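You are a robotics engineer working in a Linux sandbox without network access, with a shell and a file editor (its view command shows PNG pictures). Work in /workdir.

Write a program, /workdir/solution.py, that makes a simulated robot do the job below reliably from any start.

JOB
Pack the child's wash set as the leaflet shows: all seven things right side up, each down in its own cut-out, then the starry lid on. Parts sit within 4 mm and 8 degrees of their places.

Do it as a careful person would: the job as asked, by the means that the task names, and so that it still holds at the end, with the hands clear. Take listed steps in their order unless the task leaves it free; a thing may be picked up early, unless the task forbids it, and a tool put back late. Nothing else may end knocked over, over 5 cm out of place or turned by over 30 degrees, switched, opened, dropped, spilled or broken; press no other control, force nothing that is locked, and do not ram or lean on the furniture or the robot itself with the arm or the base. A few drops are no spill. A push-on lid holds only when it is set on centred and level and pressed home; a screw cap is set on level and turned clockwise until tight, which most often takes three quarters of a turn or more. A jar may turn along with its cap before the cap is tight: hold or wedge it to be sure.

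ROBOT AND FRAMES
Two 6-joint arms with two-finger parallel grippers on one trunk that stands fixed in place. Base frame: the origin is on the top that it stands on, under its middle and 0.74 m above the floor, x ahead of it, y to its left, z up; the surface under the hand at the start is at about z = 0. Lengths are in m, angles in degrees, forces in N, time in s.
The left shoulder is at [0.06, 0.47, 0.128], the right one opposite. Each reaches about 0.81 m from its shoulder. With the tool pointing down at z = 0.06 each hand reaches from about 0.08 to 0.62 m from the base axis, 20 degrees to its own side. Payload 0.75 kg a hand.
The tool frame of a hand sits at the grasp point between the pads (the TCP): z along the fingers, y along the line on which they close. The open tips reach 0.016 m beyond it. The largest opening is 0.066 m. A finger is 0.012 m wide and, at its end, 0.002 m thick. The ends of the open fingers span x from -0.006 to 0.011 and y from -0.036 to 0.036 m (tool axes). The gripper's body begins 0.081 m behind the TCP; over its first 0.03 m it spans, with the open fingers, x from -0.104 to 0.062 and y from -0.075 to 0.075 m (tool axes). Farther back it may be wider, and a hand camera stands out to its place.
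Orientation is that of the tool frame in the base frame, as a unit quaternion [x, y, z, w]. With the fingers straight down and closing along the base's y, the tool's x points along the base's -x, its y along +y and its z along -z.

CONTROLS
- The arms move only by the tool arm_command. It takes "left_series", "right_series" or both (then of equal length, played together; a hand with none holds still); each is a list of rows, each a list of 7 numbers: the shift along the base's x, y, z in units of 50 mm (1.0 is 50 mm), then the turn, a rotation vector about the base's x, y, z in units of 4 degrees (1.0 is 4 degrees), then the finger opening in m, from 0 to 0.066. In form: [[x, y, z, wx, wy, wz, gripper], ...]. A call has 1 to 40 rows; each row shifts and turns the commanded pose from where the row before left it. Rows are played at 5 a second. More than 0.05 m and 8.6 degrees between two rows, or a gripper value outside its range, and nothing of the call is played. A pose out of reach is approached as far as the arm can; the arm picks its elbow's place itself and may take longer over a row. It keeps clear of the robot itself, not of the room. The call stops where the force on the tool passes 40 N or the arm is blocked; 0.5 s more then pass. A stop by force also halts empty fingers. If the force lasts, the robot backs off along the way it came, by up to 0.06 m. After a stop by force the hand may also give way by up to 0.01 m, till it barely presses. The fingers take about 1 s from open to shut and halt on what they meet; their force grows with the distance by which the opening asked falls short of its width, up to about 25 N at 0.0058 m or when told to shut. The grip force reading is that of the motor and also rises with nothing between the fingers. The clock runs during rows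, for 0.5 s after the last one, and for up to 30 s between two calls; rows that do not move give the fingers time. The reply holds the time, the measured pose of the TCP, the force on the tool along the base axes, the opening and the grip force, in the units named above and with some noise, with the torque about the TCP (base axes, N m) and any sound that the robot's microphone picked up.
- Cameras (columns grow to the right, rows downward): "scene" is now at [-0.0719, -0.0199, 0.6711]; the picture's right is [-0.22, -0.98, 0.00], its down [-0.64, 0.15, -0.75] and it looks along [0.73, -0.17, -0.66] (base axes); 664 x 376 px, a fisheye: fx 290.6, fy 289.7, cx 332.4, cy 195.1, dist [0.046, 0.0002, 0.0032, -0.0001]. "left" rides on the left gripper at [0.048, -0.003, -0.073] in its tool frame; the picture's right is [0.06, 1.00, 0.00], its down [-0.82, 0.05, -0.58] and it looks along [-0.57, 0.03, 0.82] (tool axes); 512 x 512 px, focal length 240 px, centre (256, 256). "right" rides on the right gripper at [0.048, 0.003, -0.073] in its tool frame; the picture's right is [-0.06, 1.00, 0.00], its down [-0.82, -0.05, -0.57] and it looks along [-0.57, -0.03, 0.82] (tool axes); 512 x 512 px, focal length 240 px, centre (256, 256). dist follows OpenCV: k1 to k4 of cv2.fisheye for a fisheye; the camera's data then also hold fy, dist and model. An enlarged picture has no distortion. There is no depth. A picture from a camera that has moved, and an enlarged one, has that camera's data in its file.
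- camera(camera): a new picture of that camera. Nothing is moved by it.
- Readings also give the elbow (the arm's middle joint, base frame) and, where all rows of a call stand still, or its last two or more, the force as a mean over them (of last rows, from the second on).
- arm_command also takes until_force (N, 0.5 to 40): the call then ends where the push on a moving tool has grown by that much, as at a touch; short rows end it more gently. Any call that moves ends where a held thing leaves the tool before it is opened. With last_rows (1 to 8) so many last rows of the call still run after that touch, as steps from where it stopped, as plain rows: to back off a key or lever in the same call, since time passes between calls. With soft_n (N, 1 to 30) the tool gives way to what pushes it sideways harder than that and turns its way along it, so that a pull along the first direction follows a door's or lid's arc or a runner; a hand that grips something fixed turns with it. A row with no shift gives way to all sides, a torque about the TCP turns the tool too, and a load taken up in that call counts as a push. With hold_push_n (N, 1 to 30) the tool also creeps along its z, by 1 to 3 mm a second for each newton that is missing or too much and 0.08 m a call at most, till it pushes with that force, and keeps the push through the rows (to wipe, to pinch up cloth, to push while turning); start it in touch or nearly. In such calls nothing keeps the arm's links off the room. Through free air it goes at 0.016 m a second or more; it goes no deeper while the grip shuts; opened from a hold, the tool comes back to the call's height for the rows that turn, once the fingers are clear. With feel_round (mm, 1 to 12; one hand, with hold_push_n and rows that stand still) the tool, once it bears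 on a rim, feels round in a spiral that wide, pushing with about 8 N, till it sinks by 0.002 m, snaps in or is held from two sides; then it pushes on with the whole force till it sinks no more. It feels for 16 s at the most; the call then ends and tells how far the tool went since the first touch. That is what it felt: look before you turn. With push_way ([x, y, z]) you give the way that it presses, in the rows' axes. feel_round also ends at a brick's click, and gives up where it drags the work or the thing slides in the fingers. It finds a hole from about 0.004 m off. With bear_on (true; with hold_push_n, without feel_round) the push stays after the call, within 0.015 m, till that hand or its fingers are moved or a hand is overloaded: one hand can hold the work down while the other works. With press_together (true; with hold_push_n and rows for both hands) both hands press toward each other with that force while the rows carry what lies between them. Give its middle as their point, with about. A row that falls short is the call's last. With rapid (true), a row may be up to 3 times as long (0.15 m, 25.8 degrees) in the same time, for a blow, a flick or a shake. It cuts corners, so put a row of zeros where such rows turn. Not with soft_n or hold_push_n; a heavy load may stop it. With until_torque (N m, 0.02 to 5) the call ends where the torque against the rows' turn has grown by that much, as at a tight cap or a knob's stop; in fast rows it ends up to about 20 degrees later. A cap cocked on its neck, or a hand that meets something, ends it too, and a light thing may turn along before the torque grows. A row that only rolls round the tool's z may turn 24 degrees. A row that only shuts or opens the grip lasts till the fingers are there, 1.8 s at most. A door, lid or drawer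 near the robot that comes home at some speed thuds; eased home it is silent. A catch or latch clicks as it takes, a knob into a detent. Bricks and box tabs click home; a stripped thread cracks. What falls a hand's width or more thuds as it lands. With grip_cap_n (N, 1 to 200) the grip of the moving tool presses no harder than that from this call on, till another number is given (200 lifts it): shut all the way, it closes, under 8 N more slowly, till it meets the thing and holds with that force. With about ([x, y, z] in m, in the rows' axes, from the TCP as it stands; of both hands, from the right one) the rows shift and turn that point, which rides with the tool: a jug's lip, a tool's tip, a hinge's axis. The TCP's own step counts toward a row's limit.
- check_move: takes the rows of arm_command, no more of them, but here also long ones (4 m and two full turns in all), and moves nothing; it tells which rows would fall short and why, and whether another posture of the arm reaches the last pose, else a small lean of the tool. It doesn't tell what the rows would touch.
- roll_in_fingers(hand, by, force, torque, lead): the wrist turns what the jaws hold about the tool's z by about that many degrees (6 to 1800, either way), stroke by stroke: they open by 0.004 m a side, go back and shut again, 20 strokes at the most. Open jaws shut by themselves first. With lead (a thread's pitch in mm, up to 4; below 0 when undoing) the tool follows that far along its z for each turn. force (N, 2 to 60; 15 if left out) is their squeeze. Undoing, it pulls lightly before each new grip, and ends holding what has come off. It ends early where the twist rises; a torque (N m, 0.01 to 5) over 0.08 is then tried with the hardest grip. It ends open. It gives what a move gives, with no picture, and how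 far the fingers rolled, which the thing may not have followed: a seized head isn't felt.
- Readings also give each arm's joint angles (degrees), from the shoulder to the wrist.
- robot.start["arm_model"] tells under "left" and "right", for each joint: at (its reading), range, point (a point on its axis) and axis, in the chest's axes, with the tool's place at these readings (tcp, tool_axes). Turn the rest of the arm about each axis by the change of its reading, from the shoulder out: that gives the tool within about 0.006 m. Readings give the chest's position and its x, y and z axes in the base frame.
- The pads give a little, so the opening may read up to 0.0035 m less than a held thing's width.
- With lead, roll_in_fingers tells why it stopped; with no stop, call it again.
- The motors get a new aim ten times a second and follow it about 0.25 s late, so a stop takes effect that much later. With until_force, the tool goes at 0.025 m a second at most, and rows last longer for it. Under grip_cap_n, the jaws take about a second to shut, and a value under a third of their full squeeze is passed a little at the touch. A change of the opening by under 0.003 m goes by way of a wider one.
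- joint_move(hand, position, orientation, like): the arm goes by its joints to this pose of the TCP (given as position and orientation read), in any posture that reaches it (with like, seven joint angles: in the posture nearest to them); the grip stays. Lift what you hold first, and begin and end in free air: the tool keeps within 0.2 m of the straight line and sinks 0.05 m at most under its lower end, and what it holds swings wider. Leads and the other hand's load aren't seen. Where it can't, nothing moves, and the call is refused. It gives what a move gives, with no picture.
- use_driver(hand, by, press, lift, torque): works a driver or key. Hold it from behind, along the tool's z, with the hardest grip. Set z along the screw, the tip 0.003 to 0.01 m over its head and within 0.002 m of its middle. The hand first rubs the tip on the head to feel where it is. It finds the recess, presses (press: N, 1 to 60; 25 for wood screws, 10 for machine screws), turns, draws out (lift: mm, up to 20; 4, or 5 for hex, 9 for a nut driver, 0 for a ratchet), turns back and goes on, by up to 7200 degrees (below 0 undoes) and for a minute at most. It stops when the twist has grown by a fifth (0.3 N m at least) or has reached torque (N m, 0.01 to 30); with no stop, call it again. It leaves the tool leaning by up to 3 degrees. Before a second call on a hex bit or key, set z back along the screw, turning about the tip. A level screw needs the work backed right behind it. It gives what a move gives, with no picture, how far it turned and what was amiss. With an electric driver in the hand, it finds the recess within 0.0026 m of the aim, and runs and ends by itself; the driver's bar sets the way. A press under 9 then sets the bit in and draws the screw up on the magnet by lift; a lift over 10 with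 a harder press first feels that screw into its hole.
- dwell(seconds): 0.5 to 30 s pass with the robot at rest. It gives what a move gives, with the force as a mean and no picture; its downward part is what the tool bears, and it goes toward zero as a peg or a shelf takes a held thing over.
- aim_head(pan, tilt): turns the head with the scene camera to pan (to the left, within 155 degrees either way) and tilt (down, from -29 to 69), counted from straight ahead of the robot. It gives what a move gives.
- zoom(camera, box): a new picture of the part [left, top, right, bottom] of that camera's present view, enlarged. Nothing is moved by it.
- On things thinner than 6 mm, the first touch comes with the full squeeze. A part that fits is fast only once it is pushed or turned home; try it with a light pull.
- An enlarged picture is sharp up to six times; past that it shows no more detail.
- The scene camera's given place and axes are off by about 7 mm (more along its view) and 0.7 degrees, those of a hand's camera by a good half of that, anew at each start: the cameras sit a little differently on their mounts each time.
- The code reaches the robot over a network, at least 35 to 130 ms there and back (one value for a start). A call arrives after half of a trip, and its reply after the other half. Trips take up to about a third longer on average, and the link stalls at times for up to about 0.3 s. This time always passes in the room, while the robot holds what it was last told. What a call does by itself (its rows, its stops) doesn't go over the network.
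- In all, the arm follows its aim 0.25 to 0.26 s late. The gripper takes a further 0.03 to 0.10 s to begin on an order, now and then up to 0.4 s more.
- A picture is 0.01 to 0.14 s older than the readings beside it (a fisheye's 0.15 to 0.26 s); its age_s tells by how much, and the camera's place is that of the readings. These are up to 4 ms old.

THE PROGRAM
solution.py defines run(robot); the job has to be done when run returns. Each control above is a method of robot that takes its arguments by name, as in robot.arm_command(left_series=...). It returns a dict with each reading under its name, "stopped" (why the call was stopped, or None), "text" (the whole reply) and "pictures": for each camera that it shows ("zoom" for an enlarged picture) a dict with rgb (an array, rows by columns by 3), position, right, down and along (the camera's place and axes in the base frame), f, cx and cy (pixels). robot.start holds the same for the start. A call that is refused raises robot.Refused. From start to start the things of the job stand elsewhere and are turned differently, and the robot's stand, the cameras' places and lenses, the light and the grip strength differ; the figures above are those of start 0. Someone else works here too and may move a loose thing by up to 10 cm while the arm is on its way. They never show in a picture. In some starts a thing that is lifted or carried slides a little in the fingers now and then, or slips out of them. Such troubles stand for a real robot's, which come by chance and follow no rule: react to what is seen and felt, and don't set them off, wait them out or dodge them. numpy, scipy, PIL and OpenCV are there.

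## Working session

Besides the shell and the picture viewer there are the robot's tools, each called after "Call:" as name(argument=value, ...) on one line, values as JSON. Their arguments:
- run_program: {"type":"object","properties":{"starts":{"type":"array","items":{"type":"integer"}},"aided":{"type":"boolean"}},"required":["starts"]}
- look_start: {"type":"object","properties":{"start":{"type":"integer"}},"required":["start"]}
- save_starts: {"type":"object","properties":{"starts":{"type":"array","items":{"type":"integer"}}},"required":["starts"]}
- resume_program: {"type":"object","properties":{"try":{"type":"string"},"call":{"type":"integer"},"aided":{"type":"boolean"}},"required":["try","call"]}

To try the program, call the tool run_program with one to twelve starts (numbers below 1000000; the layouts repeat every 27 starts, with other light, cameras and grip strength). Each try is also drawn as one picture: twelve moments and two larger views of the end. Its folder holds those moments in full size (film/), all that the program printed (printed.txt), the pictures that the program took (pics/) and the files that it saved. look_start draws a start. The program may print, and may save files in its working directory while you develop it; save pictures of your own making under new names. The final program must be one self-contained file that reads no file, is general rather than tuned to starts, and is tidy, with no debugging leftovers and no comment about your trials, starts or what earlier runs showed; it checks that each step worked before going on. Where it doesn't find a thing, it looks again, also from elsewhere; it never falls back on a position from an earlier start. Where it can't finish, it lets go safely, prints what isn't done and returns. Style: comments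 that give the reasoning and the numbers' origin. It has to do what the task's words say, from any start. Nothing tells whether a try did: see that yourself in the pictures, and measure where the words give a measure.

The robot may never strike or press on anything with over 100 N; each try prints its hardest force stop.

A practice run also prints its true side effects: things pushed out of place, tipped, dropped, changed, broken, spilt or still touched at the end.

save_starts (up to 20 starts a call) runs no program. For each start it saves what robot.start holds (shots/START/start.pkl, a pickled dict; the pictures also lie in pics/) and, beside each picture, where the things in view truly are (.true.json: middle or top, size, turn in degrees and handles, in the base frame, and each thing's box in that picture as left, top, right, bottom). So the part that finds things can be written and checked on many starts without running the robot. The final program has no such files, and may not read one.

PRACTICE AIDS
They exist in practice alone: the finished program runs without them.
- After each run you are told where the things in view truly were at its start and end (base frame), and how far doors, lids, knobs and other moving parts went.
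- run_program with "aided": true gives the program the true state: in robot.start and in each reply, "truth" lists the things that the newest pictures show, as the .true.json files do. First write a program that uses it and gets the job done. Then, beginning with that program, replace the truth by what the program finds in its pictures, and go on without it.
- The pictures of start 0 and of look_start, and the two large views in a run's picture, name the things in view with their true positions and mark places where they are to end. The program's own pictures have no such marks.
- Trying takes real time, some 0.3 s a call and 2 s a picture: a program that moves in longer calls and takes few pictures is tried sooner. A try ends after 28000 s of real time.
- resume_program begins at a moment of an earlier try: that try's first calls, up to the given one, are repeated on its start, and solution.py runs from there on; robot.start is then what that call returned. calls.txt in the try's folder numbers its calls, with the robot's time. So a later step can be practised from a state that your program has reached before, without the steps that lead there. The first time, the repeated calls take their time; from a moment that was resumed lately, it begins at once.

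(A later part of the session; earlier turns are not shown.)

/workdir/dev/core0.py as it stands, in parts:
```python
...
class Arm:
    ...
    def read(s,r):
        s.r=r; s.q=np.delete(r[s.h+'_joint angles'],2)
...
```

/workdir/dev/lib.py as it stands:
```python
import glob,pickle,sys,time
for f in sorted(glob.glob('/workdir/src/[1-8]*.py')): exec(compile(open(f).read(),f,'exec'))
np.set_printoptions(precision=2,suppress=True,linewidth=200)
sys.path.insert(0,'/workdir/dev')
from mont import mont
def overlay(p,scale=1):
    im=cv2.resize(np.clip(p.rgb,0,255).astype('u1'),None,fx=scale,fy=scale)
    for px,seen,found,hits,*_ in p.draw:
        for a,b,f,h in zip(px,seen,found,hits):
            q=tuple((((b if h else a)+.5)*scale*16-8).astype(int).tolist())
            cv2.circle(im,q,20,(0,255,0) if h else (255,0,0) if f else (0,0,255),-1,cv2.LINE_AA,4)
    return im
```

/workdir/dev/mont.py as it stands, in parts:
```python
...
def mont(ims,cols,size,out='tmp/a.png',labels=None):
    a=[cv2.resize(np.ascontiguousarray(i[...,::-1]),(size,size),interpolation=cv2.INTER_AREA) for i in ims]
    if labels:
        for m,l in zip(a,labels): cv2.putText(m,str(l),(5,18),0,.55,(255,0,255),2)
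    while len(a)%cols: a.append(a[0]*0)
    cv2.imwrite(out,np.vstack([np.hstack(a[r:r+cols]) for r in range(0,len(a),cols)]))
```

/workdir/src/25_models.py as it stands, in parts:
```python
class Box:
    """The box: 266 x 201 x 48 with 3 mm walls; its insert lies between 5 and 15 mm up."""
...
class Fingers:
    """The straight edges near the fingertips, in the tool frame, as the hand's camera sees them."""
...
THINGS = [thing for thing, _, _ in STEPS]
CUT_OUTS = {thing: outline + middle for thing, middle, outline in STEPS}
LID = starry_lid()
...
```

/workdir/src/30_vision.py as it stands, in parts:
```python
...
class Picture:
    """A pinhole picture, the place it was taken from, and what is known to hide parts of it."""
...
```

```bash
cd /workdir; ls runs/009_start25 | head; grep -v settle runs/009_start25/log.txt | cut -c1-200
```

```text
calls.txt
film
film.png
fits.pkl
log.txt
pics
printed.txt
solution.py
   0.9 travel left [300. 380. 300.] via None gap 26.46 of 8 rows 10
   5.1 fingers left 1.00 [-2.35  4.31  8.   -0.07  0.26  0.2 ] [0.91 1.   1.17]
   6.2 travel right [ 300. -420.  300.] via None gap 124.53 of 8 rows 15
  11.4 fingers right 1.00 [ 1.69  2.7  -2.02 -0.15 -0.06  0.16] [0.96 1.   1.13]
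  11.4 leaflet [545.71  14.     1.5 ] 0.70
  11.4 search box 0.76 0.94 762 [351.66  -9.07  -5.1 ] -92.48
  11.4 leaflet [549.21  14.     0.  ] 0.72
  11.4 edges {'left': np.float64(614.0), 'far': np.float64(774.0), 'right': np.float64(584.0)} correction [ 8.73 -3.83 -4.7  -0.04 -0.62  0.44]
  11.4 search lid 0.86 0.97 332 [ 343.82 -325.72   -0.31] 106.69
  11.4 search toothbrush carton 0.75 0.85 104 [557.69 415.35  -0.  ] 64.22
  11.4 search balm tin 0.87 0.97 35 [185.38  48.61  -0.34] 0.19
  11.4 search tooth gel carton 0.62 0.86 147 [405.67 440.88   0.37] -65.51
  11.4 search shampoo 0.69 1.00 137 [316.06 212.88  -0.32] -64.51
  11.4 search soap carton 0.89 0.82 98 [106.1   55.93  -0.12] 126.02
  11.4 search cream tin 0.83 1.00 36 [439.47 250.83  -0.09] -0.15
  11.4 search bath boat 0.77 0.93 101 [229.48 318.59  -0.04] 98.37
  11.4 travel left [312.66  54.99 200.  ] via None gap 79.71 of 8 rows 15
  23.8 level left (np.float32(0.66203135), np.float64(0.9002849002849003), 632)
  23.8    error [-3.9  -1.78 -1.79] [ 1.81 -1.66 -1.47]
  23.8 MOVE toothbrush carton left 0.71 True lean 0.00 opening 40
  23.8 travel left [549.21 397.78  92.99] via None gap 51.09 of 8 rows 21
  29.6 sight toothbrush carton (np.float32(0.714996), np.float64(1.0), 108, array([ 2.3 , -0.83, -2.56, -0.46, -0.54,  0.16]))
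  31.6 track toothbrush carton 1.00 108 [ 0.43  1.23 -0.02 -0.52  0.17  0.24]
  33.0 track toothbrush carton 1.00 108 [ 0.11  0.14  0.5  -0.55 -0.03  0.13]
  37.6 gripped toothbrush carton 20.50 [-0.23  1.04  0.75  0.17 -0.21  0.  ]
  39.4 held toothbrush carton 0.70 110 [ 0.34 -0.61 -2.21 -2.32 -0.24  0.4 ] sd [0.05 0.1  0.28 0.3  0.18 0.05] 20.50
  39.4 travel left [420.5   40.38  94.62] via [300.   200.    94.62] gap 15.82 of 8 rows 28
  46.1 held toothbrush carton 0.68 100 [ 0.15  0.08 -0.34  0.04 -0.32  0.09] sd [0.08 0.24 0.39 0.69 0.26 0.06] 20.50
  46.1 box sight (0.6132130324840546, np.float64(0.749003984063745), 188, array([ 0.13,  1.14, -0.87,  0.3 , -0.35, -0.34]))
  51.9 held toothbrush carton 0.72 106 [ 0.    0.07 -0.17  0.2  -0.1  -0.1 ] sd [0.08 0.12 0.34 0.35 0.23 0.06] 20.50
  51.9 box 0.69 174 [-0.55  0.24  0.03  0.06 -0.06  0.39] sd [0.07 0.06 0.08 0.09 0.05 0.04]
  51.9   lined 2.44 [ 2.29  2.29  3.32  0.02 -0.14 -0.11]
  55.3 held toothbrush carton 0.72 107 [ 0.05  0.05 -0.03  0.12  0.02  0.01] sd [0.09 0.12 0.35 0.35 0.23 0.06] 20.50
  55.3 box 0.69 175 [ 0.22 -0.16 -0.1  -0.03  0.03  0.03] sd [0.07 0.06 0.08 0.09 0.05 0.04]
  55.3   lined 2.72 [ 0.19  2.64  1.22  0.43 -0.15 -0.06]
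  58.5 held toothbrush carton 0.72 108 [-0.01  0.02 -0.01  0.08 -0.02 -0.01] sd [0.08 0.11 0.34 0.34 0.23 0.06] 20.50
  58.5 box 0.71 177 [-0.18 -0.08 -0.15 -0.03  0.02  0.01] sd [0.07 0.06 0.07 0.08 0.05 0.04]
  58.5   lined 1.27 [ 0.68  1.04  1.75  0.65 -0.16 -0.16]
  61.8 held toothbrush carton 0.76 112 [ 0.03 -0.86  0.19 -2.32  0.24  0.01] sd [0.09 0.11 0.4  0.33 0.26 0.06] 20.50
  61.8 box 0.65 169 [ 0.17 -0.16  0.27 -0.02 -0.    0.01] sd [0.07 0.06 0.07 0.08 0.05 0.03]
  61.8   lined 1.74 [-1.14 -1.72 -0.44 -2.02  0.49 -0.  ]
  64.3 held toothbrush carton 0.71 105 [-0.02  0.57 -0.28  1.45 -0.31 -0.06] sd [0.09 0.13 0.36 0.4  0.24 0.07] 20.50
  64.3 box 0.64 163 [-0.25  0.25 -0.37  0.01 -0.01  0.03] sd [0.07 0.06 0.07 0.09 0.05 0.04]
  64.3   lined 1.88 [ 0.13  1.7  -0.25  1.58  0.36 -0.13]
  67.7 held toothbrush carton 0.71 105 [ 0.    0.21  0.02  0.61  0.02 -0.  ] sd [0.08 0.12 0.35 0.37 0.23 0.06] 20.40
  67.7 box 0.70 177 [-0.13  0.01  0.29  0.02 -0.02 -0.05] sd [0.07 0.06 0.07 0.09 0.05 0.03]
  67.7   lined 2.96 [0.73 2.38 1.28 0.49 0.14 0.41]
  70.0 held toothbrush carton 0.70 103 [-0.    0.04  0.11  0.19  0.09  0.01] sd [0.09 0.12 0.36 0.37 0.24 0.06] 20.40
  70.0 box 0.66 172 [ 0.24 -0.05 -0.13 -0.    0.02  0.01] sd [0.07 0.06 0.08 0.09 0.05 0.04]
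  70.0   lined 1.34 [-0.14  1.15  0.06  0.59  0.28 -0.13]
  73.3 held toothbrush carton 0.72 106 [ 0.29 -0.    0.18  0.12 -0.9  -0.07] sd [0.11 0.11 0.36 0.34 0.25 0.06] 20.30
  73.3 box 0.67 163 [ 0.02  0.03 -0.09 -0.02  0.01  0.08] sd [0.07 0.05 0.07 0.08 0.04 0.03]
  73.3   lowered -0.06 [ 0.12  0.76 -0.91  0.71 -0.51 -0.15] [2.4, -0.2, 3.9]
  76.3 seat toothbrush carton 0.74 126 [ 0.09  1.48 -2.13  0.43 -1.2  -0.03]
  76.3 travel left [300. 380. 300.] via None gap 32.12 of 8 rows 17
  81.0 search box 0.81 0.93 379 [351.99  -8.97  -0.53] -92.51
  81.0 search lid 0.86 0.96 330 [ 343.85 -325.75   -0.27] 106.68
  81.0 search balm tin 0.88 1.00 36 [185.41  48.47  -0.32] -0.61
  81.0 search tooth gel carton 0.62 0.87 148 [405.62 440.57   0.39] -65.53
  81.0 search shampoo 0.69 1.00 137 [315.93 212.62  -0.28] -64.60
  81.0 search soap carton 0.68 0.81 98 [106.15  55.82  -0.18] 125.87
  81.0 search cream tin 0.83 1.00 36 [439.54 250.6   -0.08] 0.17
  81.0 search bath boat 0.76 0.95 104 [229.53 318.39  -0.12] 98.48
  81.0 travel right [311.86 -72.33 200.  ] via None gap 132.60 of 8 rows 17
  90.8 level right (np.float32(0.7493679), np.float64(0.9073359073359073), 470)
  90.8    error [ -4.45 -11.87   0.36] [-0.35  3.61  0.01]
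  90.8 MOVE balm tin right 0.47 True lean 8.00 opening 52
  90.8 travel right [190.13  48.42  93.19] via None gap 53.59 of 8 rows 11
  95.0 sight balm tin (np.float32(0.81554747), np.float64(0.8888888888888888), 32, array([-4.11,  0.72, -6.22, -0.03, -0.08, -0.78]))
  98.8 track balm tin 0.81 29 [-0.06 -1.14  1.73  0.67  0.17 -0.02]
 101.9 track balm tin 0.78 28 [ 0.05 -0.51  0.3   0.2   0.22 -0.2 ]
 106.5 gripped balm tin 32.10 [ 0.78  0.88 -0.44  0.1  -0.3  -0.01]
 108.4 held balm tin 0.81 21 [-0.7  -0.09 -0.79 -0.32  1.24  0.29] sd [0.57 0.33 0.37 1.23 1.89 1.93] 32.10
 108.4 travel right [ 408.05 -102.54   94.5 ] via None gap 11.52 of 8 rows 22
 113.9 held balm tin 0.77 17 [-0.32 -0.02  0.66 -0.01 -0.98  0.  ] sd [0.83 0.43 0.78 1.57 2.78 1.01] 32.10
 113.9 box sight (np.float32(0.81362927), np.float64(0.9397590361445783), 312, array([ 1.52, -1.24, -0.52,  0.76,  0.21,  0.89]))
 117.9 held balm tin 0.91 20 [ 0.45 -0.02 -0.59 -0.02  0.3   0.  ] sd [0.45 0.24 0.58 0.79 1.43 0.51] 32.10
 117.9 box 0.84 261 [ 0.34  0.27  0.19  0.16 -0.34  0.32] sd [0.06 0.07 0.08 0.09 0.06 0.04]
 117.9   lined 0.50 [-0.5   0.29  2.36  0.13  0.85 -1.28]
 120.0 held balm tin 0.77 17 [-0.08  0.03  0.03 -0.03 -0.08  0.  ] sd [0.45 0.24 0.59 0.79 1.43 0.51] 32.10
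 120.0 box 0.84 238 [ 0.26  0.21 -0.35  0.09 -0.07  0.09] sd [0.06 0.06 0.06 0.08 0.06 0.04]
 120.0   lowered 1.89 [-0.33 -0.79  1.66  0.01  0.79 -1.33] [1.8, 0.4, 2.9]
 123.1 seat balm tin 0.97 35 [-0.04 -0.65 -2.73  0.3   0.23 -0.09]
 123.1 travel right [ 300. -420.  300.] via None gap 27.76 of 8 rows 22
 128.6 search box 0.81 0.93 379 [351.99  -8.95  -0.52] -92.51
 128.6 search lid 0.86 0.96 329 [ 343.83 -325.71   -0.22] 106.69
 128.6 search tooth gel carton 0.62 0.88 150 [405.6  440.61   0.37] -65.54
 128.6 search shampoo 0.69 1.00 137 [315.95 212.64  -0.3 ] -64.58
 128.6 search soap carton 0.77 0.74 89 [106.05  55.82  -0.12] 126.10
 128.6 search cream tin 0.83 1.00 36 [439.52 250.62  -0.07] 0.20
 128.6 search bath boat 0.76 0.95 104 [229.53 318.39  -0.12] 98.42
 128.6 MOVE tooth gel carton left 0.08 True lean 0.00 opening 48
 128.6 travel left [406.72 438.33  93.  ] via None gap 49.37 of 8 rows 12
 136.7 sight tooth gel carton (np.float32(0.86566824), np.float64(0.9891304347826086), 91, array([ 2.98,  3.83, -2.67,  0.62, -0.71,  0.75]))
 138.5 track tooth gel carton 0.98 90 [-1.1  -1.24 -0.08  0.39 -0.22  0.31]
 139.9 track tooth gel carton 1.00 92 [-0.97 -0.38 -0.37  0.24 -0.17  0.16]
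 143.3 gripped tooth gel carton 29.00 [ 0.18  0.    0.63 -0.21  0.16  0.12]
 145.1 held tooth gel carton 1.00 78 [ 0.33  0.01  1.8   0.6  -0.41  0.05] sd [0.07 0.36 0.2  0.88 0.18 0.05] 29.00
 145.1 travel left [368.69  48.29  90.56] via None gap 15.86 of 8 rows 17
 149.6 held tooth gel carton 0.99 74 [ 0.04 -0.21 -0.05 -0.48 -0.17  0.  ] sd [0.11 0.4  0.29 0.96 0.26 0.08] 29.00
 149.6 box sight (0.6938649713993073, np.float64(0.7905982905982906), 185, array([ 1.1 ,  1.03, -0.35,  0.31, -0.29,  0.16]))
 153.4 held tooth gel carton 0.99 74 [-0.03  0.01 -0.09 -0.01  0.05  0.01] sd [0.11 0.26 0.28 0.63 0.25 0.08] 29.00
 153.4 box 0.67 136 [-0.01 -0.03  0.2   0.02  0.04  0.21] sd [0.08 0.09 0.07 0.09 0.04 0.05]
 153.4   lined 3.13 [ 0.6   3.    1.66 -0.66  0.23 -0.13]
 156.6 held tooth gel carton 1.00 75 [ 0.02  0.   -0.02 -0.   -0.    0.  ] sd [0.11 0.26 0.28 0.63 0.25 0.08] 29.00
 156.6 box 0.65 132 [-0.21 -0.2  -0.47 -0.04  0.09  0.05] sd [0.08 0.1  0.07 0.08 0.04 0.06]
 156.6   lined 1.75 [ 0.52  1.73  0.14 -0.6   0.11 -0.03]
 159.9 held tooth gel carton 0.99 74 [-0.02  0.    0.01 -0.    0.    0.  ] sd [0.11 0.26 0.28 0.63 0.25 0.08] 29.00
 159.9 box 0.63 134 [ 0.11  0.33  0.38  0.05 -0.07  0.03] sd [0.07 0.09 0.07 0.08 0.04 0.05]
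 159.9   lined 0.51 [-0.49 -0.02 -0.68 -0.8   0.38 -0.09]
 161.7 held tooth gel carton 0.95 71 [-0.36 -0.08  0.28 -0.05 -0.02  0.02] sd [0.11 0.26 0.3  0.64 0.28 0.09] 29.00
 161.7 box 0.57 134 [-0.07 -0.29  0.21 -0.04 -0.    0.05] sd [0.12 0.09 0.07 0.07 0.05 0.06]
 161.7   lowered 2.61 [ 1.14  0.4   2.41 -0.65 -0.03 -0.23] [0.2, 1.0, 3.7]
 165.8 seat tooth gel carton 0.99 91 [ 0.06 -0.66  0.51 -0.65 -0.43  0.17]
 165.8 travel left [300. 380. 300.] via None gap 29.42 of 8 rows 17
 170.3 search box 0.82 0.95 563 [354.52 -10.46  -0.12] -92.96
 170.3 search lid 0.86 0.96 330 [ 343.86 -325.76   -0.27] 106.69
 170.3 search shampoo 0.69 1.00 137 [315.95 212.65  -0.31] -64.58
 170.3 search soap carton 0.77 0.76 91 [106.17  55.8   -0.15] 126.32
 170.3 search cream tin 0.83 1.00 36 [439.56 250.65  -0.07] 0.16
 170.3 search bath boat 0.76 0.94 102 [229.55 318.4   -0.15] 98.40
 170.3 MOVE shampoo left 0.68 True lean 16.00 opening 58
 170.3 travel left [311.78 221.74  94.46] via None gap 50.03 of 8 rows 12
 177.3 sight shampoo (np.float32(0.79602915), np.float64(0.927007299270073), 127, array([ 3.28,  2.03, -1.19,  1.18,  0.67,  0.78]))
 181.2 track shampoo 0.81 111 [-0.83  0.36 -0.02 -0.58  0.25  0.41]
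 182.6 track shampoo 0.76 104 [-0.58 -0.02  0.26 -0.02  0.23  0.19]
 185.2 gripped shampoo 39.50 [-0.21  1.03  0.08  0.56  0.14 -0.42]
 187.0 held shampoo 0.82 92 [ 0.38 -0.22  1.13 -0.84 -1.05 -0.32] sd [0.1  0.11 0.1  0.29 0.17 0.08] 39.50
 187.0 travel left [357.64 -64.95  93.4 ] via None gap 14.91 of 8 rows 12
 190.4 held shampoo 0.91 96 [ 0.3   0.08  0.04  0.27 -0.42  0.1 ] sd [0.19 0.2  0.16 0.49 0.27 0.14] 39.50
 190.4 box sight (0.37653207778930664, np.float64(0.8717948717948718), 136, array([ 0.27,  2.23,  1.63,  0.03, -0.15, -0.01]))
 194.2 held shampoo 0.87 91 [ 0.44  0.22 -0.31  0.42 -0.17 -0.03] sd [0.22 0.17 0.16 0.42 0.26 0.13] 39.50
 194.2 box 0.80 92 [-0.26  0.37  0.45  0.    0.    0.13] sd [0.11 0.1  0.21 0.09 0.2  0.08]
 194.2   lined 1.74 [ 0.78  1.48  1.9   0.19  0.81 -0.31]
 197.4 held shampoo 0.85 90 [ 0.17  0.11 -0.1   0.25 -0.12  0.03] sd [0.23 0.17 0.16 0.42 0.25 0.13] 39.50
 197.4 box 0.78 74 [-0.09 -0.17 -0.12  0.    0.01  0.03] sd [0.18 0.11 0.23 0.1  0.23 0.15]
 197.4   lined 1.11 [-0.72  0.78 -2.58  0.22  1.12  0.4 ]
 200.7 held shampoo 0.84 89 [ 0.07  0.02 -0.04  0.05 -0.04  0.03] sd [0.22 0.16 0.16 0.42 0.24 0.12] 39.50
 200.7 box 0.75 73 [ 0.02 -0.03 -0.02 -0.01 -0.07 -0.02] sd [0.17 0.11 0.2  0.1  0.21 0.14]
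 200.7   lined 1.40 [-0.75  1.23 -2.24 -0.04  1.4   0.21]
 203.9 held shampoo 0.86 91 [-0.04  0.01  0.03  0.02  0.02  0.  ] sd [0.21 0.16 0.16 0.4  0.24 0.12] 39.50
 203.9 box 0.78 75 [ 0.16  0.02  0.    0.03  0.   -0.01] sd [0.18 0.11 0.2  0.1  0.22 0.15]
 203.9   lined 1.92 [-1.3   1.81 -1.71 -0.28  0.35 -0.13]
 207.2 held shampoo 0.86 91 [-0.01 -0.01  0.   -0.04  0.01  0.01] sd [0.21 0.16 0.16 0.4  0.24 0.12] 39.50
 207.2 box 0.80 76 [ 0.19  0.15 -0.02 -0.02  0.04 -0.01] sd [0.18 0.11 0.21 0.1  0.23 0.16]
 207.2   lined 0.94 [-0.84  0.91 -2.56 -0.27  0.37  0.04]
 210.4 held shampoo 0.89 94 [-0.17  0.02  0.11  0.07  0.1  -0.02] sd [0.2  0.16 0.15 0.41 0.24 0.12] 39.00
 210.4 box 0.80 91 [-0.31  0.09  0.01 -0.02 -0.02  0.01] sd [0.11 0.11 0.2  0.09 0.19 0.08]
 210.4   lined 2.56 [-0.6   2.42  1.42 -0.17  0.58 -0.16]
 213.7 held shampoo 0.84 89 [ 0.11 -0.03 -0.07 -0.11 -0.06  0.03] sd [0.22 0.17 0.16 0.42 0.25 0.12] 39.00
 213.7 box 0.79 87 [ 0.21 -0.31  0.02  0.03 -0.03 -0.01] sd [0.11 0.1  0.21 0.09 0.19 0.08]
 213.7   lined 0.65 [ 0.25  0.56 -2.58 -0.37  0.78  0.11]
 215.3 held shampoo 0.88 93 [-0.01  0.02 -0.03  0.01  0.03 -0.  ] sd [0.21 0.17 0.17 0.42 0.24 0.13] 39.00
 215.3 box 0.80 71 [ 0.08  0.13 -0.01 -0.    0.05  0.06] sd [0.18 0.1  0.21 0.1  0.18 0.15]
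 215.3   lowered 1.37 [ 0.96 -0.69  0.51 -0.69  0.75  0.  ] [1.1, 0.5, 3.3]
 218.8 seat shampoo 0.89 122 [ 0.69 -1.56 -2.28 -0.75  0.07  0.17]
 218.8 travel left [300. 380. 300.] via None gap 22.05 of 8 rows 21
 224.1 search box 0.83 0.95 493 [355.59 -10.94   0.09] -92.63
 224.1 search lid 0.86 0.96 327 [ 343.84 -325.74   -0.25] 106.69
 224.1 search soap carton 0.67 0.80 97 [106.12  55.85  -0.16] 125.98
 224.1 search cream tin 0.83 1.00 36 [439.52 250.63  -0.09] 0.11
 224.1 search bath boat 0.76 0.94 102 [229.54 318.39  -0.13] 98.40
 224.1 MOVE soap carton right 1.10 True lean 16.00 opening 62
 224.1 travel right [107.35  54.3   94.46] via None gap 2.68 of 0.68 rows 27
 234.4 sight soap carton (np.float32(0.88216305), np.float64(1.0), 102, array([ 4.23,  3.66, -3.71, -0.87, -1.26, -0.01]))
 237.3 track soap carton 0.97 99 [-1.54  1.31  0.45 -0.02 -0.07  0.14]
 238.7 track soap carton 0.97 99 [-1.03  0.32  0.15  0.09 -0.04  0.15]
 240.3 gripped soap carton 43.00 [-0.17 -0.59  1.19 -0.11  0.07  0.19]
 242.1 held soap carton 1.00 87 [ 0.71  0.06  1.25  0.28 -0.04 -0.07] sd [0.1  0.07 0.13 0.22 0.13 0.09] 43.00
 242.1 travel right [307.25  70.81  92.02] via None gap 7.69 of -5.12 rows 9
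 244.9 held soap carton 1.00 84 [-0.14 -0.11 -0.02 -0.34  0.13 -0.05] sd [0.19 0.13 0.23 0.39 0.25 0.15] 43.00
 244.9 box sight None
 244.9 SETBACK the box isn't where it was
 246.2 travel right [107.62  53.91  92.04] via None gap 3.15 of 1.15 rows 9
 248.8 held soap carton 1.00 87 [ 0.09  0.07 -0.03  0.24 -0.13  0.03] sd [0.1  0.07 0.13 0.22 0.13 0.09] 43.00
 255.4 travel right [ 300. -420.  300.] via None gap 11.22 of -0.22 rows 27
 261.7 search box 0.83 0.95 490 [355.61 -10.93   0.06] -92.64
 261.7 search lid 0.86 0.96 330 [ 343.87 -325.75   -0.28] 106.69
 261.7 search soap carton 0.76 0.73 90 [111.59  58.06  -0.09] 125.52
 261.7 search cream tin 0.83 1.00 36 [439.55 250.64  -0.08] 0.16
 261.7 search bath boat 0.76 0.94 103 [229.56 318.38  -0.13] 98.31
 261.7 MOVE soap carton left 0.26 True lean 0.00 opening 62
 261.7 travel left [113.06  56.08  93.  ] via None gap 5.40 of 3.40 rows 19
 270.5 sight soap carton (np.float32(0.8270097), np.float64(0.8173913043478261), 94, array([ 0.71,  2.33,  0.89,  0.08, -0.96,  0.62]))
 274.4 track soap carton 0.00 0 [0. 0. 0. 0. 0. 0.]
 274.4 SETBACK I lost sight of the soap carton
 277.0 travel left [300. 380. 300.] via None gap 16.40 of 2.49 rows 19
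 281.8 search box 0.82 0.95 491 [355.64 -10.92   0.01] -92.63
 281.8 search lid 0.86 0.96 330 [ 343.86 -325.75   -0.27] 106.68
 281.8 search soap carton 0.87 0.70 96 [102.3  -17.79  -0.14] 125.41
 281.8 search cream tin 0.82 1.00 36 [439.5  250.61  -0.08] 0.15
 281.8 search bath boat 0.76 0.95 104 [229.53 318.39  -0.11] 98.47
 281.8 MOVE soap carton left 0.57 True lean 0.00 opening 62
 281.8 travel left [103.79 -19.75  93.  ] via None gap 3.11 of 1.11 rows 23
 291.4 sight soap carton (np.float32(0.8222916), np.float64(0.8), 92, array([ 0.64,  1.14,  1.59, -0.3 , -1.25,  0.42]))
 293.2 track soap carton 0.83 95 [-1.08  0.17 -0.09  0.18  0.03  0.24]
 294.6 track soap carton 0.82 94 [-0.67  0.08  0.26 -0.03  0.04  0.12]
 296.5 gripped soap carton 43.10 [-0.14  0.38  0.52  0.05  0.09  0.16]
 298.3 held soap carton 0.88 92 [-0.17 -0.04  1.19  0.06  0.11 -0.03] sd [0.07 0.08 0.15 0.25 0.17 0.07] 43.10
 298.3 travel left [307.28  71.11  91.28] via None gap 10.59 of 5.14 rows 9
 301.1 held soap carton 0.84 78 [-0.02 -0.07 -0.05 -0.14  0.08 -0.05] sd [0.16 0.17 0.33 0.52 0.43 0.16] 43.10
 301.1 box sight (0.718977153301239, np.float64(0.7657657657657657), 170, array([ 0.99,  1.04,  0.06,  0.13, -0.1 ,  0.52]))
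 305.1 held soap carton 0.81 75 [ 0.04  0.06  0.07  0.1  -0.03  0.02] sd [0.15 0.17 0.32 0.48 0.4  0.15] 43.10
 305.1 box 0.70 154 [ 0.11 -0.12 -0.48 -0.09  0.02  0.24] sd [0.06 0.11 0.19 0.11 0.09 0.05]
 305.1   lined 0.46 [ 0.42  0.14  0.27  0.8  -0.78 -0.09]
 306.9 held soap carton 0.84 78 [ 0.05  0.03  0.05  0.02 -0.25  0.11] sd [0.15 0.15 0.31 0.45 0.4  0.16] 43.10
 306.9 box 0.65 173 [-0.25 -0.07  0.18 -0.09 -0.02  0.03] sd [0.04 0.1  0.13 0.1  0.06 0.04]
 306.9   lowered 3.20 [-1.24 -1.35  2.57  0.67 -0.69  0.05] [-0.7, -1.2, 2.5]
 311.6 seat soap carton 0.87 100 [-1.12 -0.57 -0.3   0.46 -0.3   0.12]
 311.6 travel left [300. 380. 300.] via None gap 29.92 of 8 rows 16
 315.8 search box 0.82 0.97 437 [357.26 -11.54  -0.15] -92.96
 315.8 search lid 0.86 0.96 330 [ 343.85 -325.76   -0.27] 106.68
 315.8 search cream tin 0.83 1.00 36 [439.54 250.61  -0.08] 0.19
 315.8 search bath boat 0.76 0.96 105 [229.53 318.39  -0.13] 98.49
 315.8 MOVE cream tin left 0.07 True lean 0.00 opening 66
 315.8 travel left [441.72 249.38  93.  ] via None gap 51.11 of 8 rows 11
 322.2 sight cream tin (np.float32(0.86485934), np.float64(0.9444444444444444), 34, array([ 2.92, -0.69, -2.51,  0.22, -0.  ,  0.2 ]))
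 325.2 track cream tin 0.86 31 [-1.33  0.76  0.4  -0.48 -0.61  0.12]
 326.5 track cream tin 0.89 32 [-0.06 -0.03 -0.05 -0.18 -0.5   0.12]
 328.1 gripped cream tin 46.60 [-0.43  0.26 -0.22 -0.42 -0.55 -0.41]
 329.9 held cream tin 0.96 26 [ 0.86 -0.28  0.61 -0.02 -0.84  0.01] sd [0.32 0.24 0.36 0.75 0.75 1.65] 46.60
 329.9 travel left [307.81  -7.37  92.54] via None gap 12.21 of 8 rows 12
 333.5 held cream tin 1.00 25 [ 0.02 -0.02 -0.14 -0.08  0.17 -0.02] sd [0.56 0.38 0.66 1.2  1.3  0.99] 46.60
 333.5 box sight (0.6822634488344193, np.float64(0.9936305732484076), 156, array([-0.86, -0.16, -0.27, -0.42,  0.15,  0.03]))
 337.2 held cream tin 0.96 24 [-0.09  0.02  0.11  0.09  0.03 -0.  ] sd [0.42 0.27 0.52 0.82 0.96 0.5 ] 46.60
 337.2 box 0.86 103 [ 0.67 -0.45  0.82 -0.11  0.07  0.28] sd [0.44 0.12 0.37 0.22 0.13 0.05]
 337.2   lined 2.29 [ 0.15  2.29 -1.67  0.34  0.21  0.2 ]
 340.4 held cream tin 0.96 24 [-0.05 -0.01  0.01  0.11  0.07 -0.  ] sd [0.42 0.28 0.52 0.82 0.97 0.5 ] 46.60
 340.4 box 0.84 110 [-0.18  0.   -0.16  0.03 -0.11 -0.04] sd [0.22 0.1  0.33 0.2  0.12 0.04]
 340.4   lined 0.22 [ 0.06 -0.22  0.86  0.36  0.48  0.29]
 342.2 held cream tin 0.88 22 [-0.05  0.07  0.08 -0.05  0.24  0.01] sd [0.44 0.28 0.54 0.84 0.99 0.5 ] 46.60
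 342.2 box 0.83 57 [ 0.3  -0.13  0.14  0.04  0.03  0.13] sd [0.58 0.2  0.6  0.33 0.15 0.07]
 342.2   lowered 0.85 [-0.48  0.25  0.52  0.27  0.51 -0.11] [0.7, -0.6, 2.7]
 345.4 seat cream tin 0.86 31 [-0.67  0.56 -1.79  0.39 -0.03 -0.13]
 345.4 travel left [300. 380. 300.] via None gap 23.78 of 8 rows 19
 350.3 search box 0.84 1.00 205 [357.51 -11.73  -0.86] -93.04
 350.3 search lid 0.86 0.96 328 [ 343.86 -325.76   -0.28] 106.68
 350.3 search bath boat 0.77 0.94 102 [229.53 318.4   -0.14] 98.48
 350.3 MOVE bath boat left 0.76 True lean 8.00 opening 54
 350.3 travel left [231.22 306.89  93.22] via None gap 41.92 of 8 rows 14
 356.6 sight bath boat (np.float32(0.8454751), np.float64(0.9823008849557522), 111, array([-4.67,  2.03, -3.35, -0.17, -0.21,  0.57]))
 358.3 track bath boat 0.95 106 [ 0.45  0.34  0.44  0.03 -0.04  0.4 ]
 360.9 track bath boat 0.93 103 [ 0.55  0.21  0.03 -0.    0.03  0.33]
 364.5 gripped bath boat 34.90 [ 0.55 -0.53  0.2  -0.16 -0.12  0.23]
 366.3 held bath boat 0.93 85 [-0.65 -0.06  0.78 -0.34  0.37  0.04] sd [0.12 0.1  0.13 0.26 0.36 0.12] 34.90
 366.3 travel left [299.01 -74.    92.17] via None gap 14.96 of 8 rows 27
 372.6 held bath boat 0.91 75 [-0.18 -0.09 -0.18  0.01 -0.15 -0.02] sd [0.23 0.21 0.23 0.51 0.72 0.26] 34.90
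 372.6 box sight (0.5890103429555893, np.float64(0.9560439560439561), 174, array([-0.3 , -1.37,  0.42, -0.63, -0.3 ,  0.06]))
 376.3 held bath boat 1.00 82 [ 0.13  0.07  0.17  0.11 -0.21  0.2 ] sd [0.19 0.18 0.22 0.43 0.61 0.22] 34.90
 376.3 box 0.79 136 [-0.16  0.68  0.1  -0.08  0.02  0.13] sd [0.1  0.15 0.27 0.14 0.11 0.06]
 376.3   lined 1.63 [ 1.58 -0.88 -0.59  0.38  0.68 -0.15]
 379.7 held bath boat 1.00 82 [-0.04 -0.1  -0.05 -0.14  0.    0.05] sd [0.19 0.18 0.22 0.43 0.63 0.22] 34.90
 379.7 box 0.79 141 [-0.29 -0.07 -0.35  0.03  0.05 -0.01] sd [0.1  0.15 0.27 0.14 0.11 0.06]
 379.7   lined 1.94 [ 1.92  0.23  0.91  0.36  0.4  -0.05]
 383.0 held bath boat 0.96 79 [ 0.23  0.17  0.22  0.22 -0.47  0.12] sd [0.18 0.19 0.22 0.46 0.62 0.24] 34.90
 383.0 box 0.76 127 [ 0.49 -0.56 -0.54  0.36 -0.2   0.12] sd [0.12 0.17 0.31 0.15 0.11 0.06]
 383.0   lined 1.37 [ 1.25  0.65 -1.24  0.33 -0.1   0.36]
 386.3 held bath boat 0.94 77 [-0.19 -0.09 -0.17 -0.1   0.41 -0.2 ] sd [0.2  0.18 0.23 0.44 0.66 0.24] 34.90
 386.3 box 0.74 119 [-0.02  0.03  0.02  0.07 -0.09  0.07] sd [0.13 0.16 0.3  0.16 0.11 0.06]
 386.3   lined 0.95 [-0.19 -0.88 -3.12  0.22  0.69 -0.13]
 389.5 held bath boat 0.98 80 [-0.06 -0.03 -0.07 -0.03  0.1  -0.06] sd [0.19 0.17 0.22 0.43 0.64 0.22] 34.90
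 389.5 box 0.76 127 [-0.34  0.51  0.95 -0.41  0.23 -0.15] sd [0.12 0.15 0.28 0.14 0.11 0.06]
 389.5   lined 1.52 [ 0.34 -1.33 -1.36  0.56  0.78 -0.35]
 392.8 held bath boat 1.00 82 [ 0.15  0.06  0.15  0.04 -0.22  0.2 ] sd [0.19 0.18 0.22 0.43 0.61 0.23] 34.90
 392.8 box 0.77 134 [-0.   -0.06 -0.02 -0.19  0.08 -0.09] sd [0.11 0.16 0.31 0.15 0.11 0.06]
 392.8   lined 2.03 [ 1.93 -0.05 -0.59  0.91  0.21  0.32]
 396.0 held bath boat 1.00 82 [-0.13 -0.05 -0.13 -0.03  0.21 -0.15] sd [0.18 0.18 0.22 0.43 0.61 0.22] 34.90
 396.0 box 0.76 130 [ 0.07 -0.24 -0.03  0.11 -0.04  0.07] sd [0.12 0.15 0.29 0.14 0.12 0.06]
 396.0   lined 1.47 [ 0.48 -1.18 -0.28  0.63  0.51 -0.53]
 397.8 held bath boat 1.00 82 [-0.01  0.04  0.03  0.02  0.13 -0.11] sd [0.19 0.17 0.22 0.42 0.62 0.22] 34.90
 397.8 box 0.60 90 [ 0.14  0.33 -0.02  0.06 -0.05  0.06] sd [0.13 0.16 0.29 0.23 0.11 0.07]
 397.8   lowered 1.30 [-0.93 -1.33  0.61  0.27  1.13 -0.19] [-2.6, 5.3, 4.5]
 400.8 seat bath boat 0.94 106 [-0.66  0.49 -1.38 -0.45 -0.39 -0.25]
 400.8 travel left [300. 380. 300.] via None gap 25.92 of 8 rows 22
 406.3 search box 0.84 0.99 363 [357.02 -11.96   0.03] 87.00
 406.3 search lid 0.86 0.96 328 [ 343.84 -325.74   -0.25] 106.68
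 406.3 box close 1.00 338 [-0.08  0.71  1.47  0.29 -0.03  0.16]
 406.3 MOVE lid right 0.10 True lean 0.00 opening 47
 406.3 travel right [ 345.64 -323.96  111.  ] via None gap 46.75 of 8 rows 9
 411.8 sight lid (np.float32(0.79030234), np.float64(0.9570552147239264), 156, array([-8.08, -1.13, -0.24,  0.34,  1.55,  0.97]))
 415.4 track lid 0.94 97 [ 1.66  0.32  0.9   0.12 -0.14  0.39]
 418.8 track lid 0.90 66 [ 0.79 -0.09  0.32  0.02 -0.19  0.17]
 421.4 gripped lid 30.60 [ 0.21  0.1  -0.26 -0.1   0.03 -0.15]
 423.2 travel right [359.28 -10.82 111.25] via None gap 10.68 of 8 rows 14
 426.9 lid 0.97 148 [-1.32  0.39  3.13  0.42 -0.12  0.2 ] box 1.00 69 [ 0.03 -0.1  -0.   -0.    0.   -0.  ]
 430.1 lid 0.97 146 [ 0.09 -0.04 -0.62 -0.01  0.19 -0.12] box 1.00 68 [ 0.04 -0.11 -0.   -0.    0.   -0.  ]
 430.1   lined 0.91 [ 0.19  0.56  3.75  0.11  0.35 -0.15]
 433.6 lid 0.97 147 [ 0.52 -1.   -0.17 -0.06 -0.13 -0.12] box 1.00 67 [ 0.25 -0.29 -0.   -0.    0.    0.  ]
 433.6   lined 0.84 [ 0.17 -0.64  0.18  0.01 -0.04  0.08]
 434.8 lid 0.97 150 [-0.06  0.35  0.18  0.06  0.12  0.14] box 1.00 67 [ 0.01 -0.02 -0.   -0.    0.   -0.01]
 434.8   lined 0.70 [-0.04  0.43  0.46  0.07  0.08  0.11]
 438.1 lid 0.97 150 [ 0.28  0.45 -0.46  0.02 -0.1  -0.1 ] box 1.00 66 [-0.2   0.21 -0.   -0.    0.    0.  ]
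 438.1   lined 1.44 [-1.23  0.52 -0.98  0.11  0.35 -0.11]
 441.4 lid 0.97 148 [-0.61  0.11  0.67  0.03  0.07  0.01] box 1.00 65 [-0.03 -0.   -0.   -0.    0.   -0.  ]
 441.4   lined 0.87 [-0.67  0.33 -1.63 -0.05  0.24 -0.11]
 443.6 lid 0.97 150 [ 0.83  0.    0.42  0.11  0.06 -0.05] box 1.00 58 [ 0.09 -0.09 -0.   -0.    0.    0.01]
 443.6   lowered 2.08 [ 1.19 -0.19  1.68 -0.02  0.16 -0.14] [1.1, 0.7, 1.8]
 446.4 travel right [ 300. -420.  300.] via None gap 17.73 of 8 rows 20
 451.3 lid seat 0.83 1.00 [ 1.19 -0.05  0.15 -0.08  0.04 -0.12]
```

View /workdir/runs/009_start25/film.png

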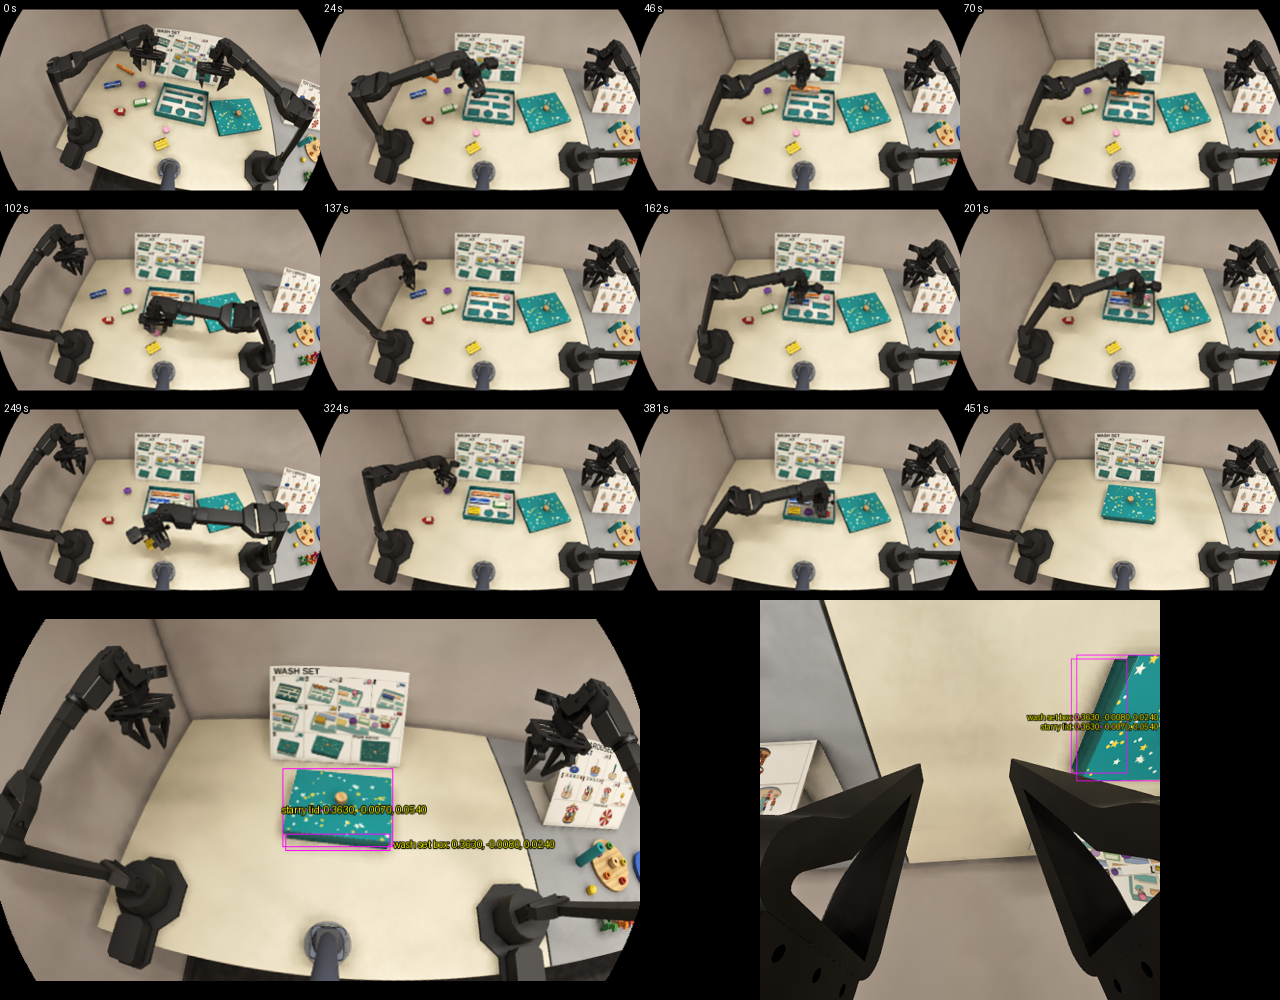

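```bash
cd /workdir; ls runs/009_start20/pics | head -20; ls runs/009_start20/pics | wc -l; head -30 runs/009_start20/calls.txt | cut -c1-150; grep -v settle runs/009_start20/log.txt | grep -v "search" | tail -32 | cut -c1-170; cat dev/mont.py
```

```text
000_left.json
000_left.png
000_right.json
000_right.png
000_scene.json
000_scene.png
004_zoom.json
004_zoom.png
010_zoom.json
010_zoom.png
012_scene.json
012_scene.png
013_zoom.json
013_zoom.png
014_zoom.json
014_zoom.png
017_left.json
017_left.png
019_zoom.json
019_zoom.png
152
1 0.9 s joint_move
2 3.5 s arm_command
3 4.9 s arm_command
4 5.0 s zoom
5 5.9 s joint_move
6 10.1 s arm_command
7 11.7 s arm_command
8 11.8 s zoom
9 13.2 s aim_head
10 13.3 s camera
11 13.4 s zoom
12 13.5 s zoom
13 23.6 s arm_command
14 23.6 s camera
15 27.9 s arm_command
16 27.9 s zoom
17 29.9 s arm_command
18 29.9 s zoom
19 31.2 s arm_command
20 31.3 s zoom
21 32.7 s arm_command
22 34.5 s arm_command
23 34.6 s zoom
24 36.4 s arm_command
25 36.5 s camera
26 38.1 s arm_command
27 38.2 s zoom
28 39.4 s arm_command
29 40.4 s arm_command
30 41.3 s arm_command
 178.5 seat shampoo 0.95 140 [ 0.4   0.52 -1.71 -2.17  0.84  0.03]
 178.5 travel left [300. 380. 300.] via None gap 18.17 of 8 rows 21
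 183.8 MOVE soap carton left 0.41 True lean 8.00 opening 62
 183.8 travel left [504.48 246.79  93.89] via None gap 16.76 of 8 rows 12
 191.0 sight soap carton None
 191.0 SETBACK the soap carton isn't where it was
 191.0 travel left [300. 380. 300.] via None gap 18.17 of 8 rows 12
 194.8 MOVE soap carton left 0.41 True lean 8.00 opening 62
 194.8 travel left [504.53 246.75  93.89] via None gap 18.16 of 8 rows 12
 202.2 sight soap carton None
 202.2 SETBACK the soap carton isn't where it was
 202.2 travel left [300. 380. 300.] via None gap 18.17 of 8 rows 12
 205.8 MOVE soap carton left 0.41 True lean 8.00 opening 62
 205.8 travel left [504.47 246.77  93.89] via None gap 19.52 of 8 rows 12
 213.0 sight soap carton None
 213.0 SETBACK the soap carton isn't where it was
 213.0 travel left [300. 380. 300.] via None gap 18.17 of 8 rows 12
 216.6 MOVE soap carton left 0.41 True lean 8.00 opening 62
 216.6 travel left [504.5  246.83  93.89] via None gap 19.78 of 8 rows 12
 223.9 sight soap carton None
 223.9 SETBACK the soap carton isn't where it was
 223.9 travel left [300. 380. 300.] via None gap 18.17 of 8 rows 12
 227.5 MOVE soap carton left 0.41 True lean 8.00 opening 62
 227.5 travel left [504.48 246.81  93.89] via None gap 19.51 of 8 rows 12
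 234.4 sight soap carton None
 234.4 SETBACK the soap carton isn't where it was
 234.4 travel left [300. 380. 300.] via None gap 18.17 of 8 rows 12
 238.0 MOVE soap carton left 0.41 True lean 8.00 opening 62
 238.0 travel left [504.43 246.82  93.89] via None gap 20.08 of 8 rows 12
 245.1 sight soap carton None
 245.1 SETBACK the soap carton isn't where it was
 245.1 travel left [300. 380. 300.] via None gap 18.17 of 8 rows 12
import cv2,numpy as np
def mont(ims,cols,size,out='tmp/a.png',labels=None):
    a=[cv2.resize(np.ascontiguousarray(i[...,::-1]),(size,size),interpolation=cv2.INTER_AREA) for i in ims]
    if labels:
        for m,l in zip(a,labels): cv2.putText(m,str(l),(5,18),0,.55,(255,0,255),2)
    while len(a)%cols: a.append(a[0]*0)
    cv2.imwrite(out,np.vstack([np.hstack(a[r:r+cols]) for r in range(0,len(a),cols)]))
```

```bash
cd /workdir; cat > dev/runlib.py <<'EOF'
exec(open('/workdir/dev/lib.py').read())
import json,os
from PIL import Image
class Run:
    def __init__(s,name):
        s.dir=sorted(glob.glob('/workdir/runs/'+name+'*'))[-1]
        d=pickle.load(open(s.dir+'/fits.pkl','rb')); s.fits,s.moves=d[:2]; s.locates=d[2] if len(d)>2 else []
        s.files=[f for f in sorted(glob.glob(s.dir+'/pics/*.png'),key=lambda f:int(os.path.basename(f).split('_')[0])) if not os.path.basename(f).startswith('000_')]
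    def data(s,i):
        f=s.files[i]; j=json.load(open(f[:-4]+'.json')); j['rgb']=np.array(Image.open(f).convert('RGB')); return j
    def picture(s,rec):
        j=s.data(rec['index']); p=Picture(j,rec['place'],rec['gain']); p.draw=[]
        p.hidden=cv2.imdecode(rec['hidden'],0); return p
    def shape(s,rec):
        n=rec['name']
        if n=='box': return Box({t:o for t,o in CUT_OUTS.items() if t.name in rec['cuts']})
        if n=='fingers': return Fingers(40)
        return [t for t in THINGS+[LID] if t.name==n][0]
    def show(s,i,scale=1,hid=False):
        recs=[r for r in s.fits if r['index']==i]
        if not recs: return s.data(i)['rgb']
        p=s.picture(recs[0]); last={}
        for r in recs:
            if r['name'] not in last or r['share']>last[r['name']]['share']: last[r['name']]=r
        p.draw=[r['draw'] for r in last.values()]
        if hid: p.rgb[cv2.imdecode(recs[-1]['hidden'],0)>0]*=0.6
        return overlay(p,scale)
    def at(s,t,name=None):
        return sorted({r['index'] for r in s.fits+s.locates if abs(r['t']-t)<0.06 and (name is None or r['name']==name)})
EOF
cat > dev/v.py <<'EOF'
# python3 dev/v.py RUN size cols  t1 t2 ... (times) or i12 (index)
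import sys
exec(open('/workdir/dev/runlib.py').read())
r=Run(sys.argv[1]); size=int(sys.argv[2]); cols=int(sys.argv[3]); idx=[]
for a in sys.argv[4:]:
    if a[0]=='i': idx.append(int(a[1:]))
    else:
        f=r.at(float(a))
        if not f:
            f=[max(q['index'] for q in r.fits if q['t']<float(a))+1]
        idx+=f
mont([r.show(i,2 if size>600 else 1) for i in idx],min(cols,len(idx)),size,labels=idx); print(idx)
EOF
cat runs/009_start20/pics/019_zoom.json; python3 dev/v.py 009_start20 512 2 191.0; cp tmp/a.png tmp/b.png; python3 dev/v.py 009_start25 512 2 244.9 274.4 51.9 55.3
```

```text
{"position": [0.1573, 0.1349, 0.1601], "right": [-0.2527, 0.9671, 0.0288], "down": [0.782, 0.1866, 0.5947], "along": [0.5698, 0.1728, -0.8035], "f": 369.9, "cx": 249.8, "cy": 394.8, "age_s": 0.022}[57]
[65, 70, 11, 12]
```

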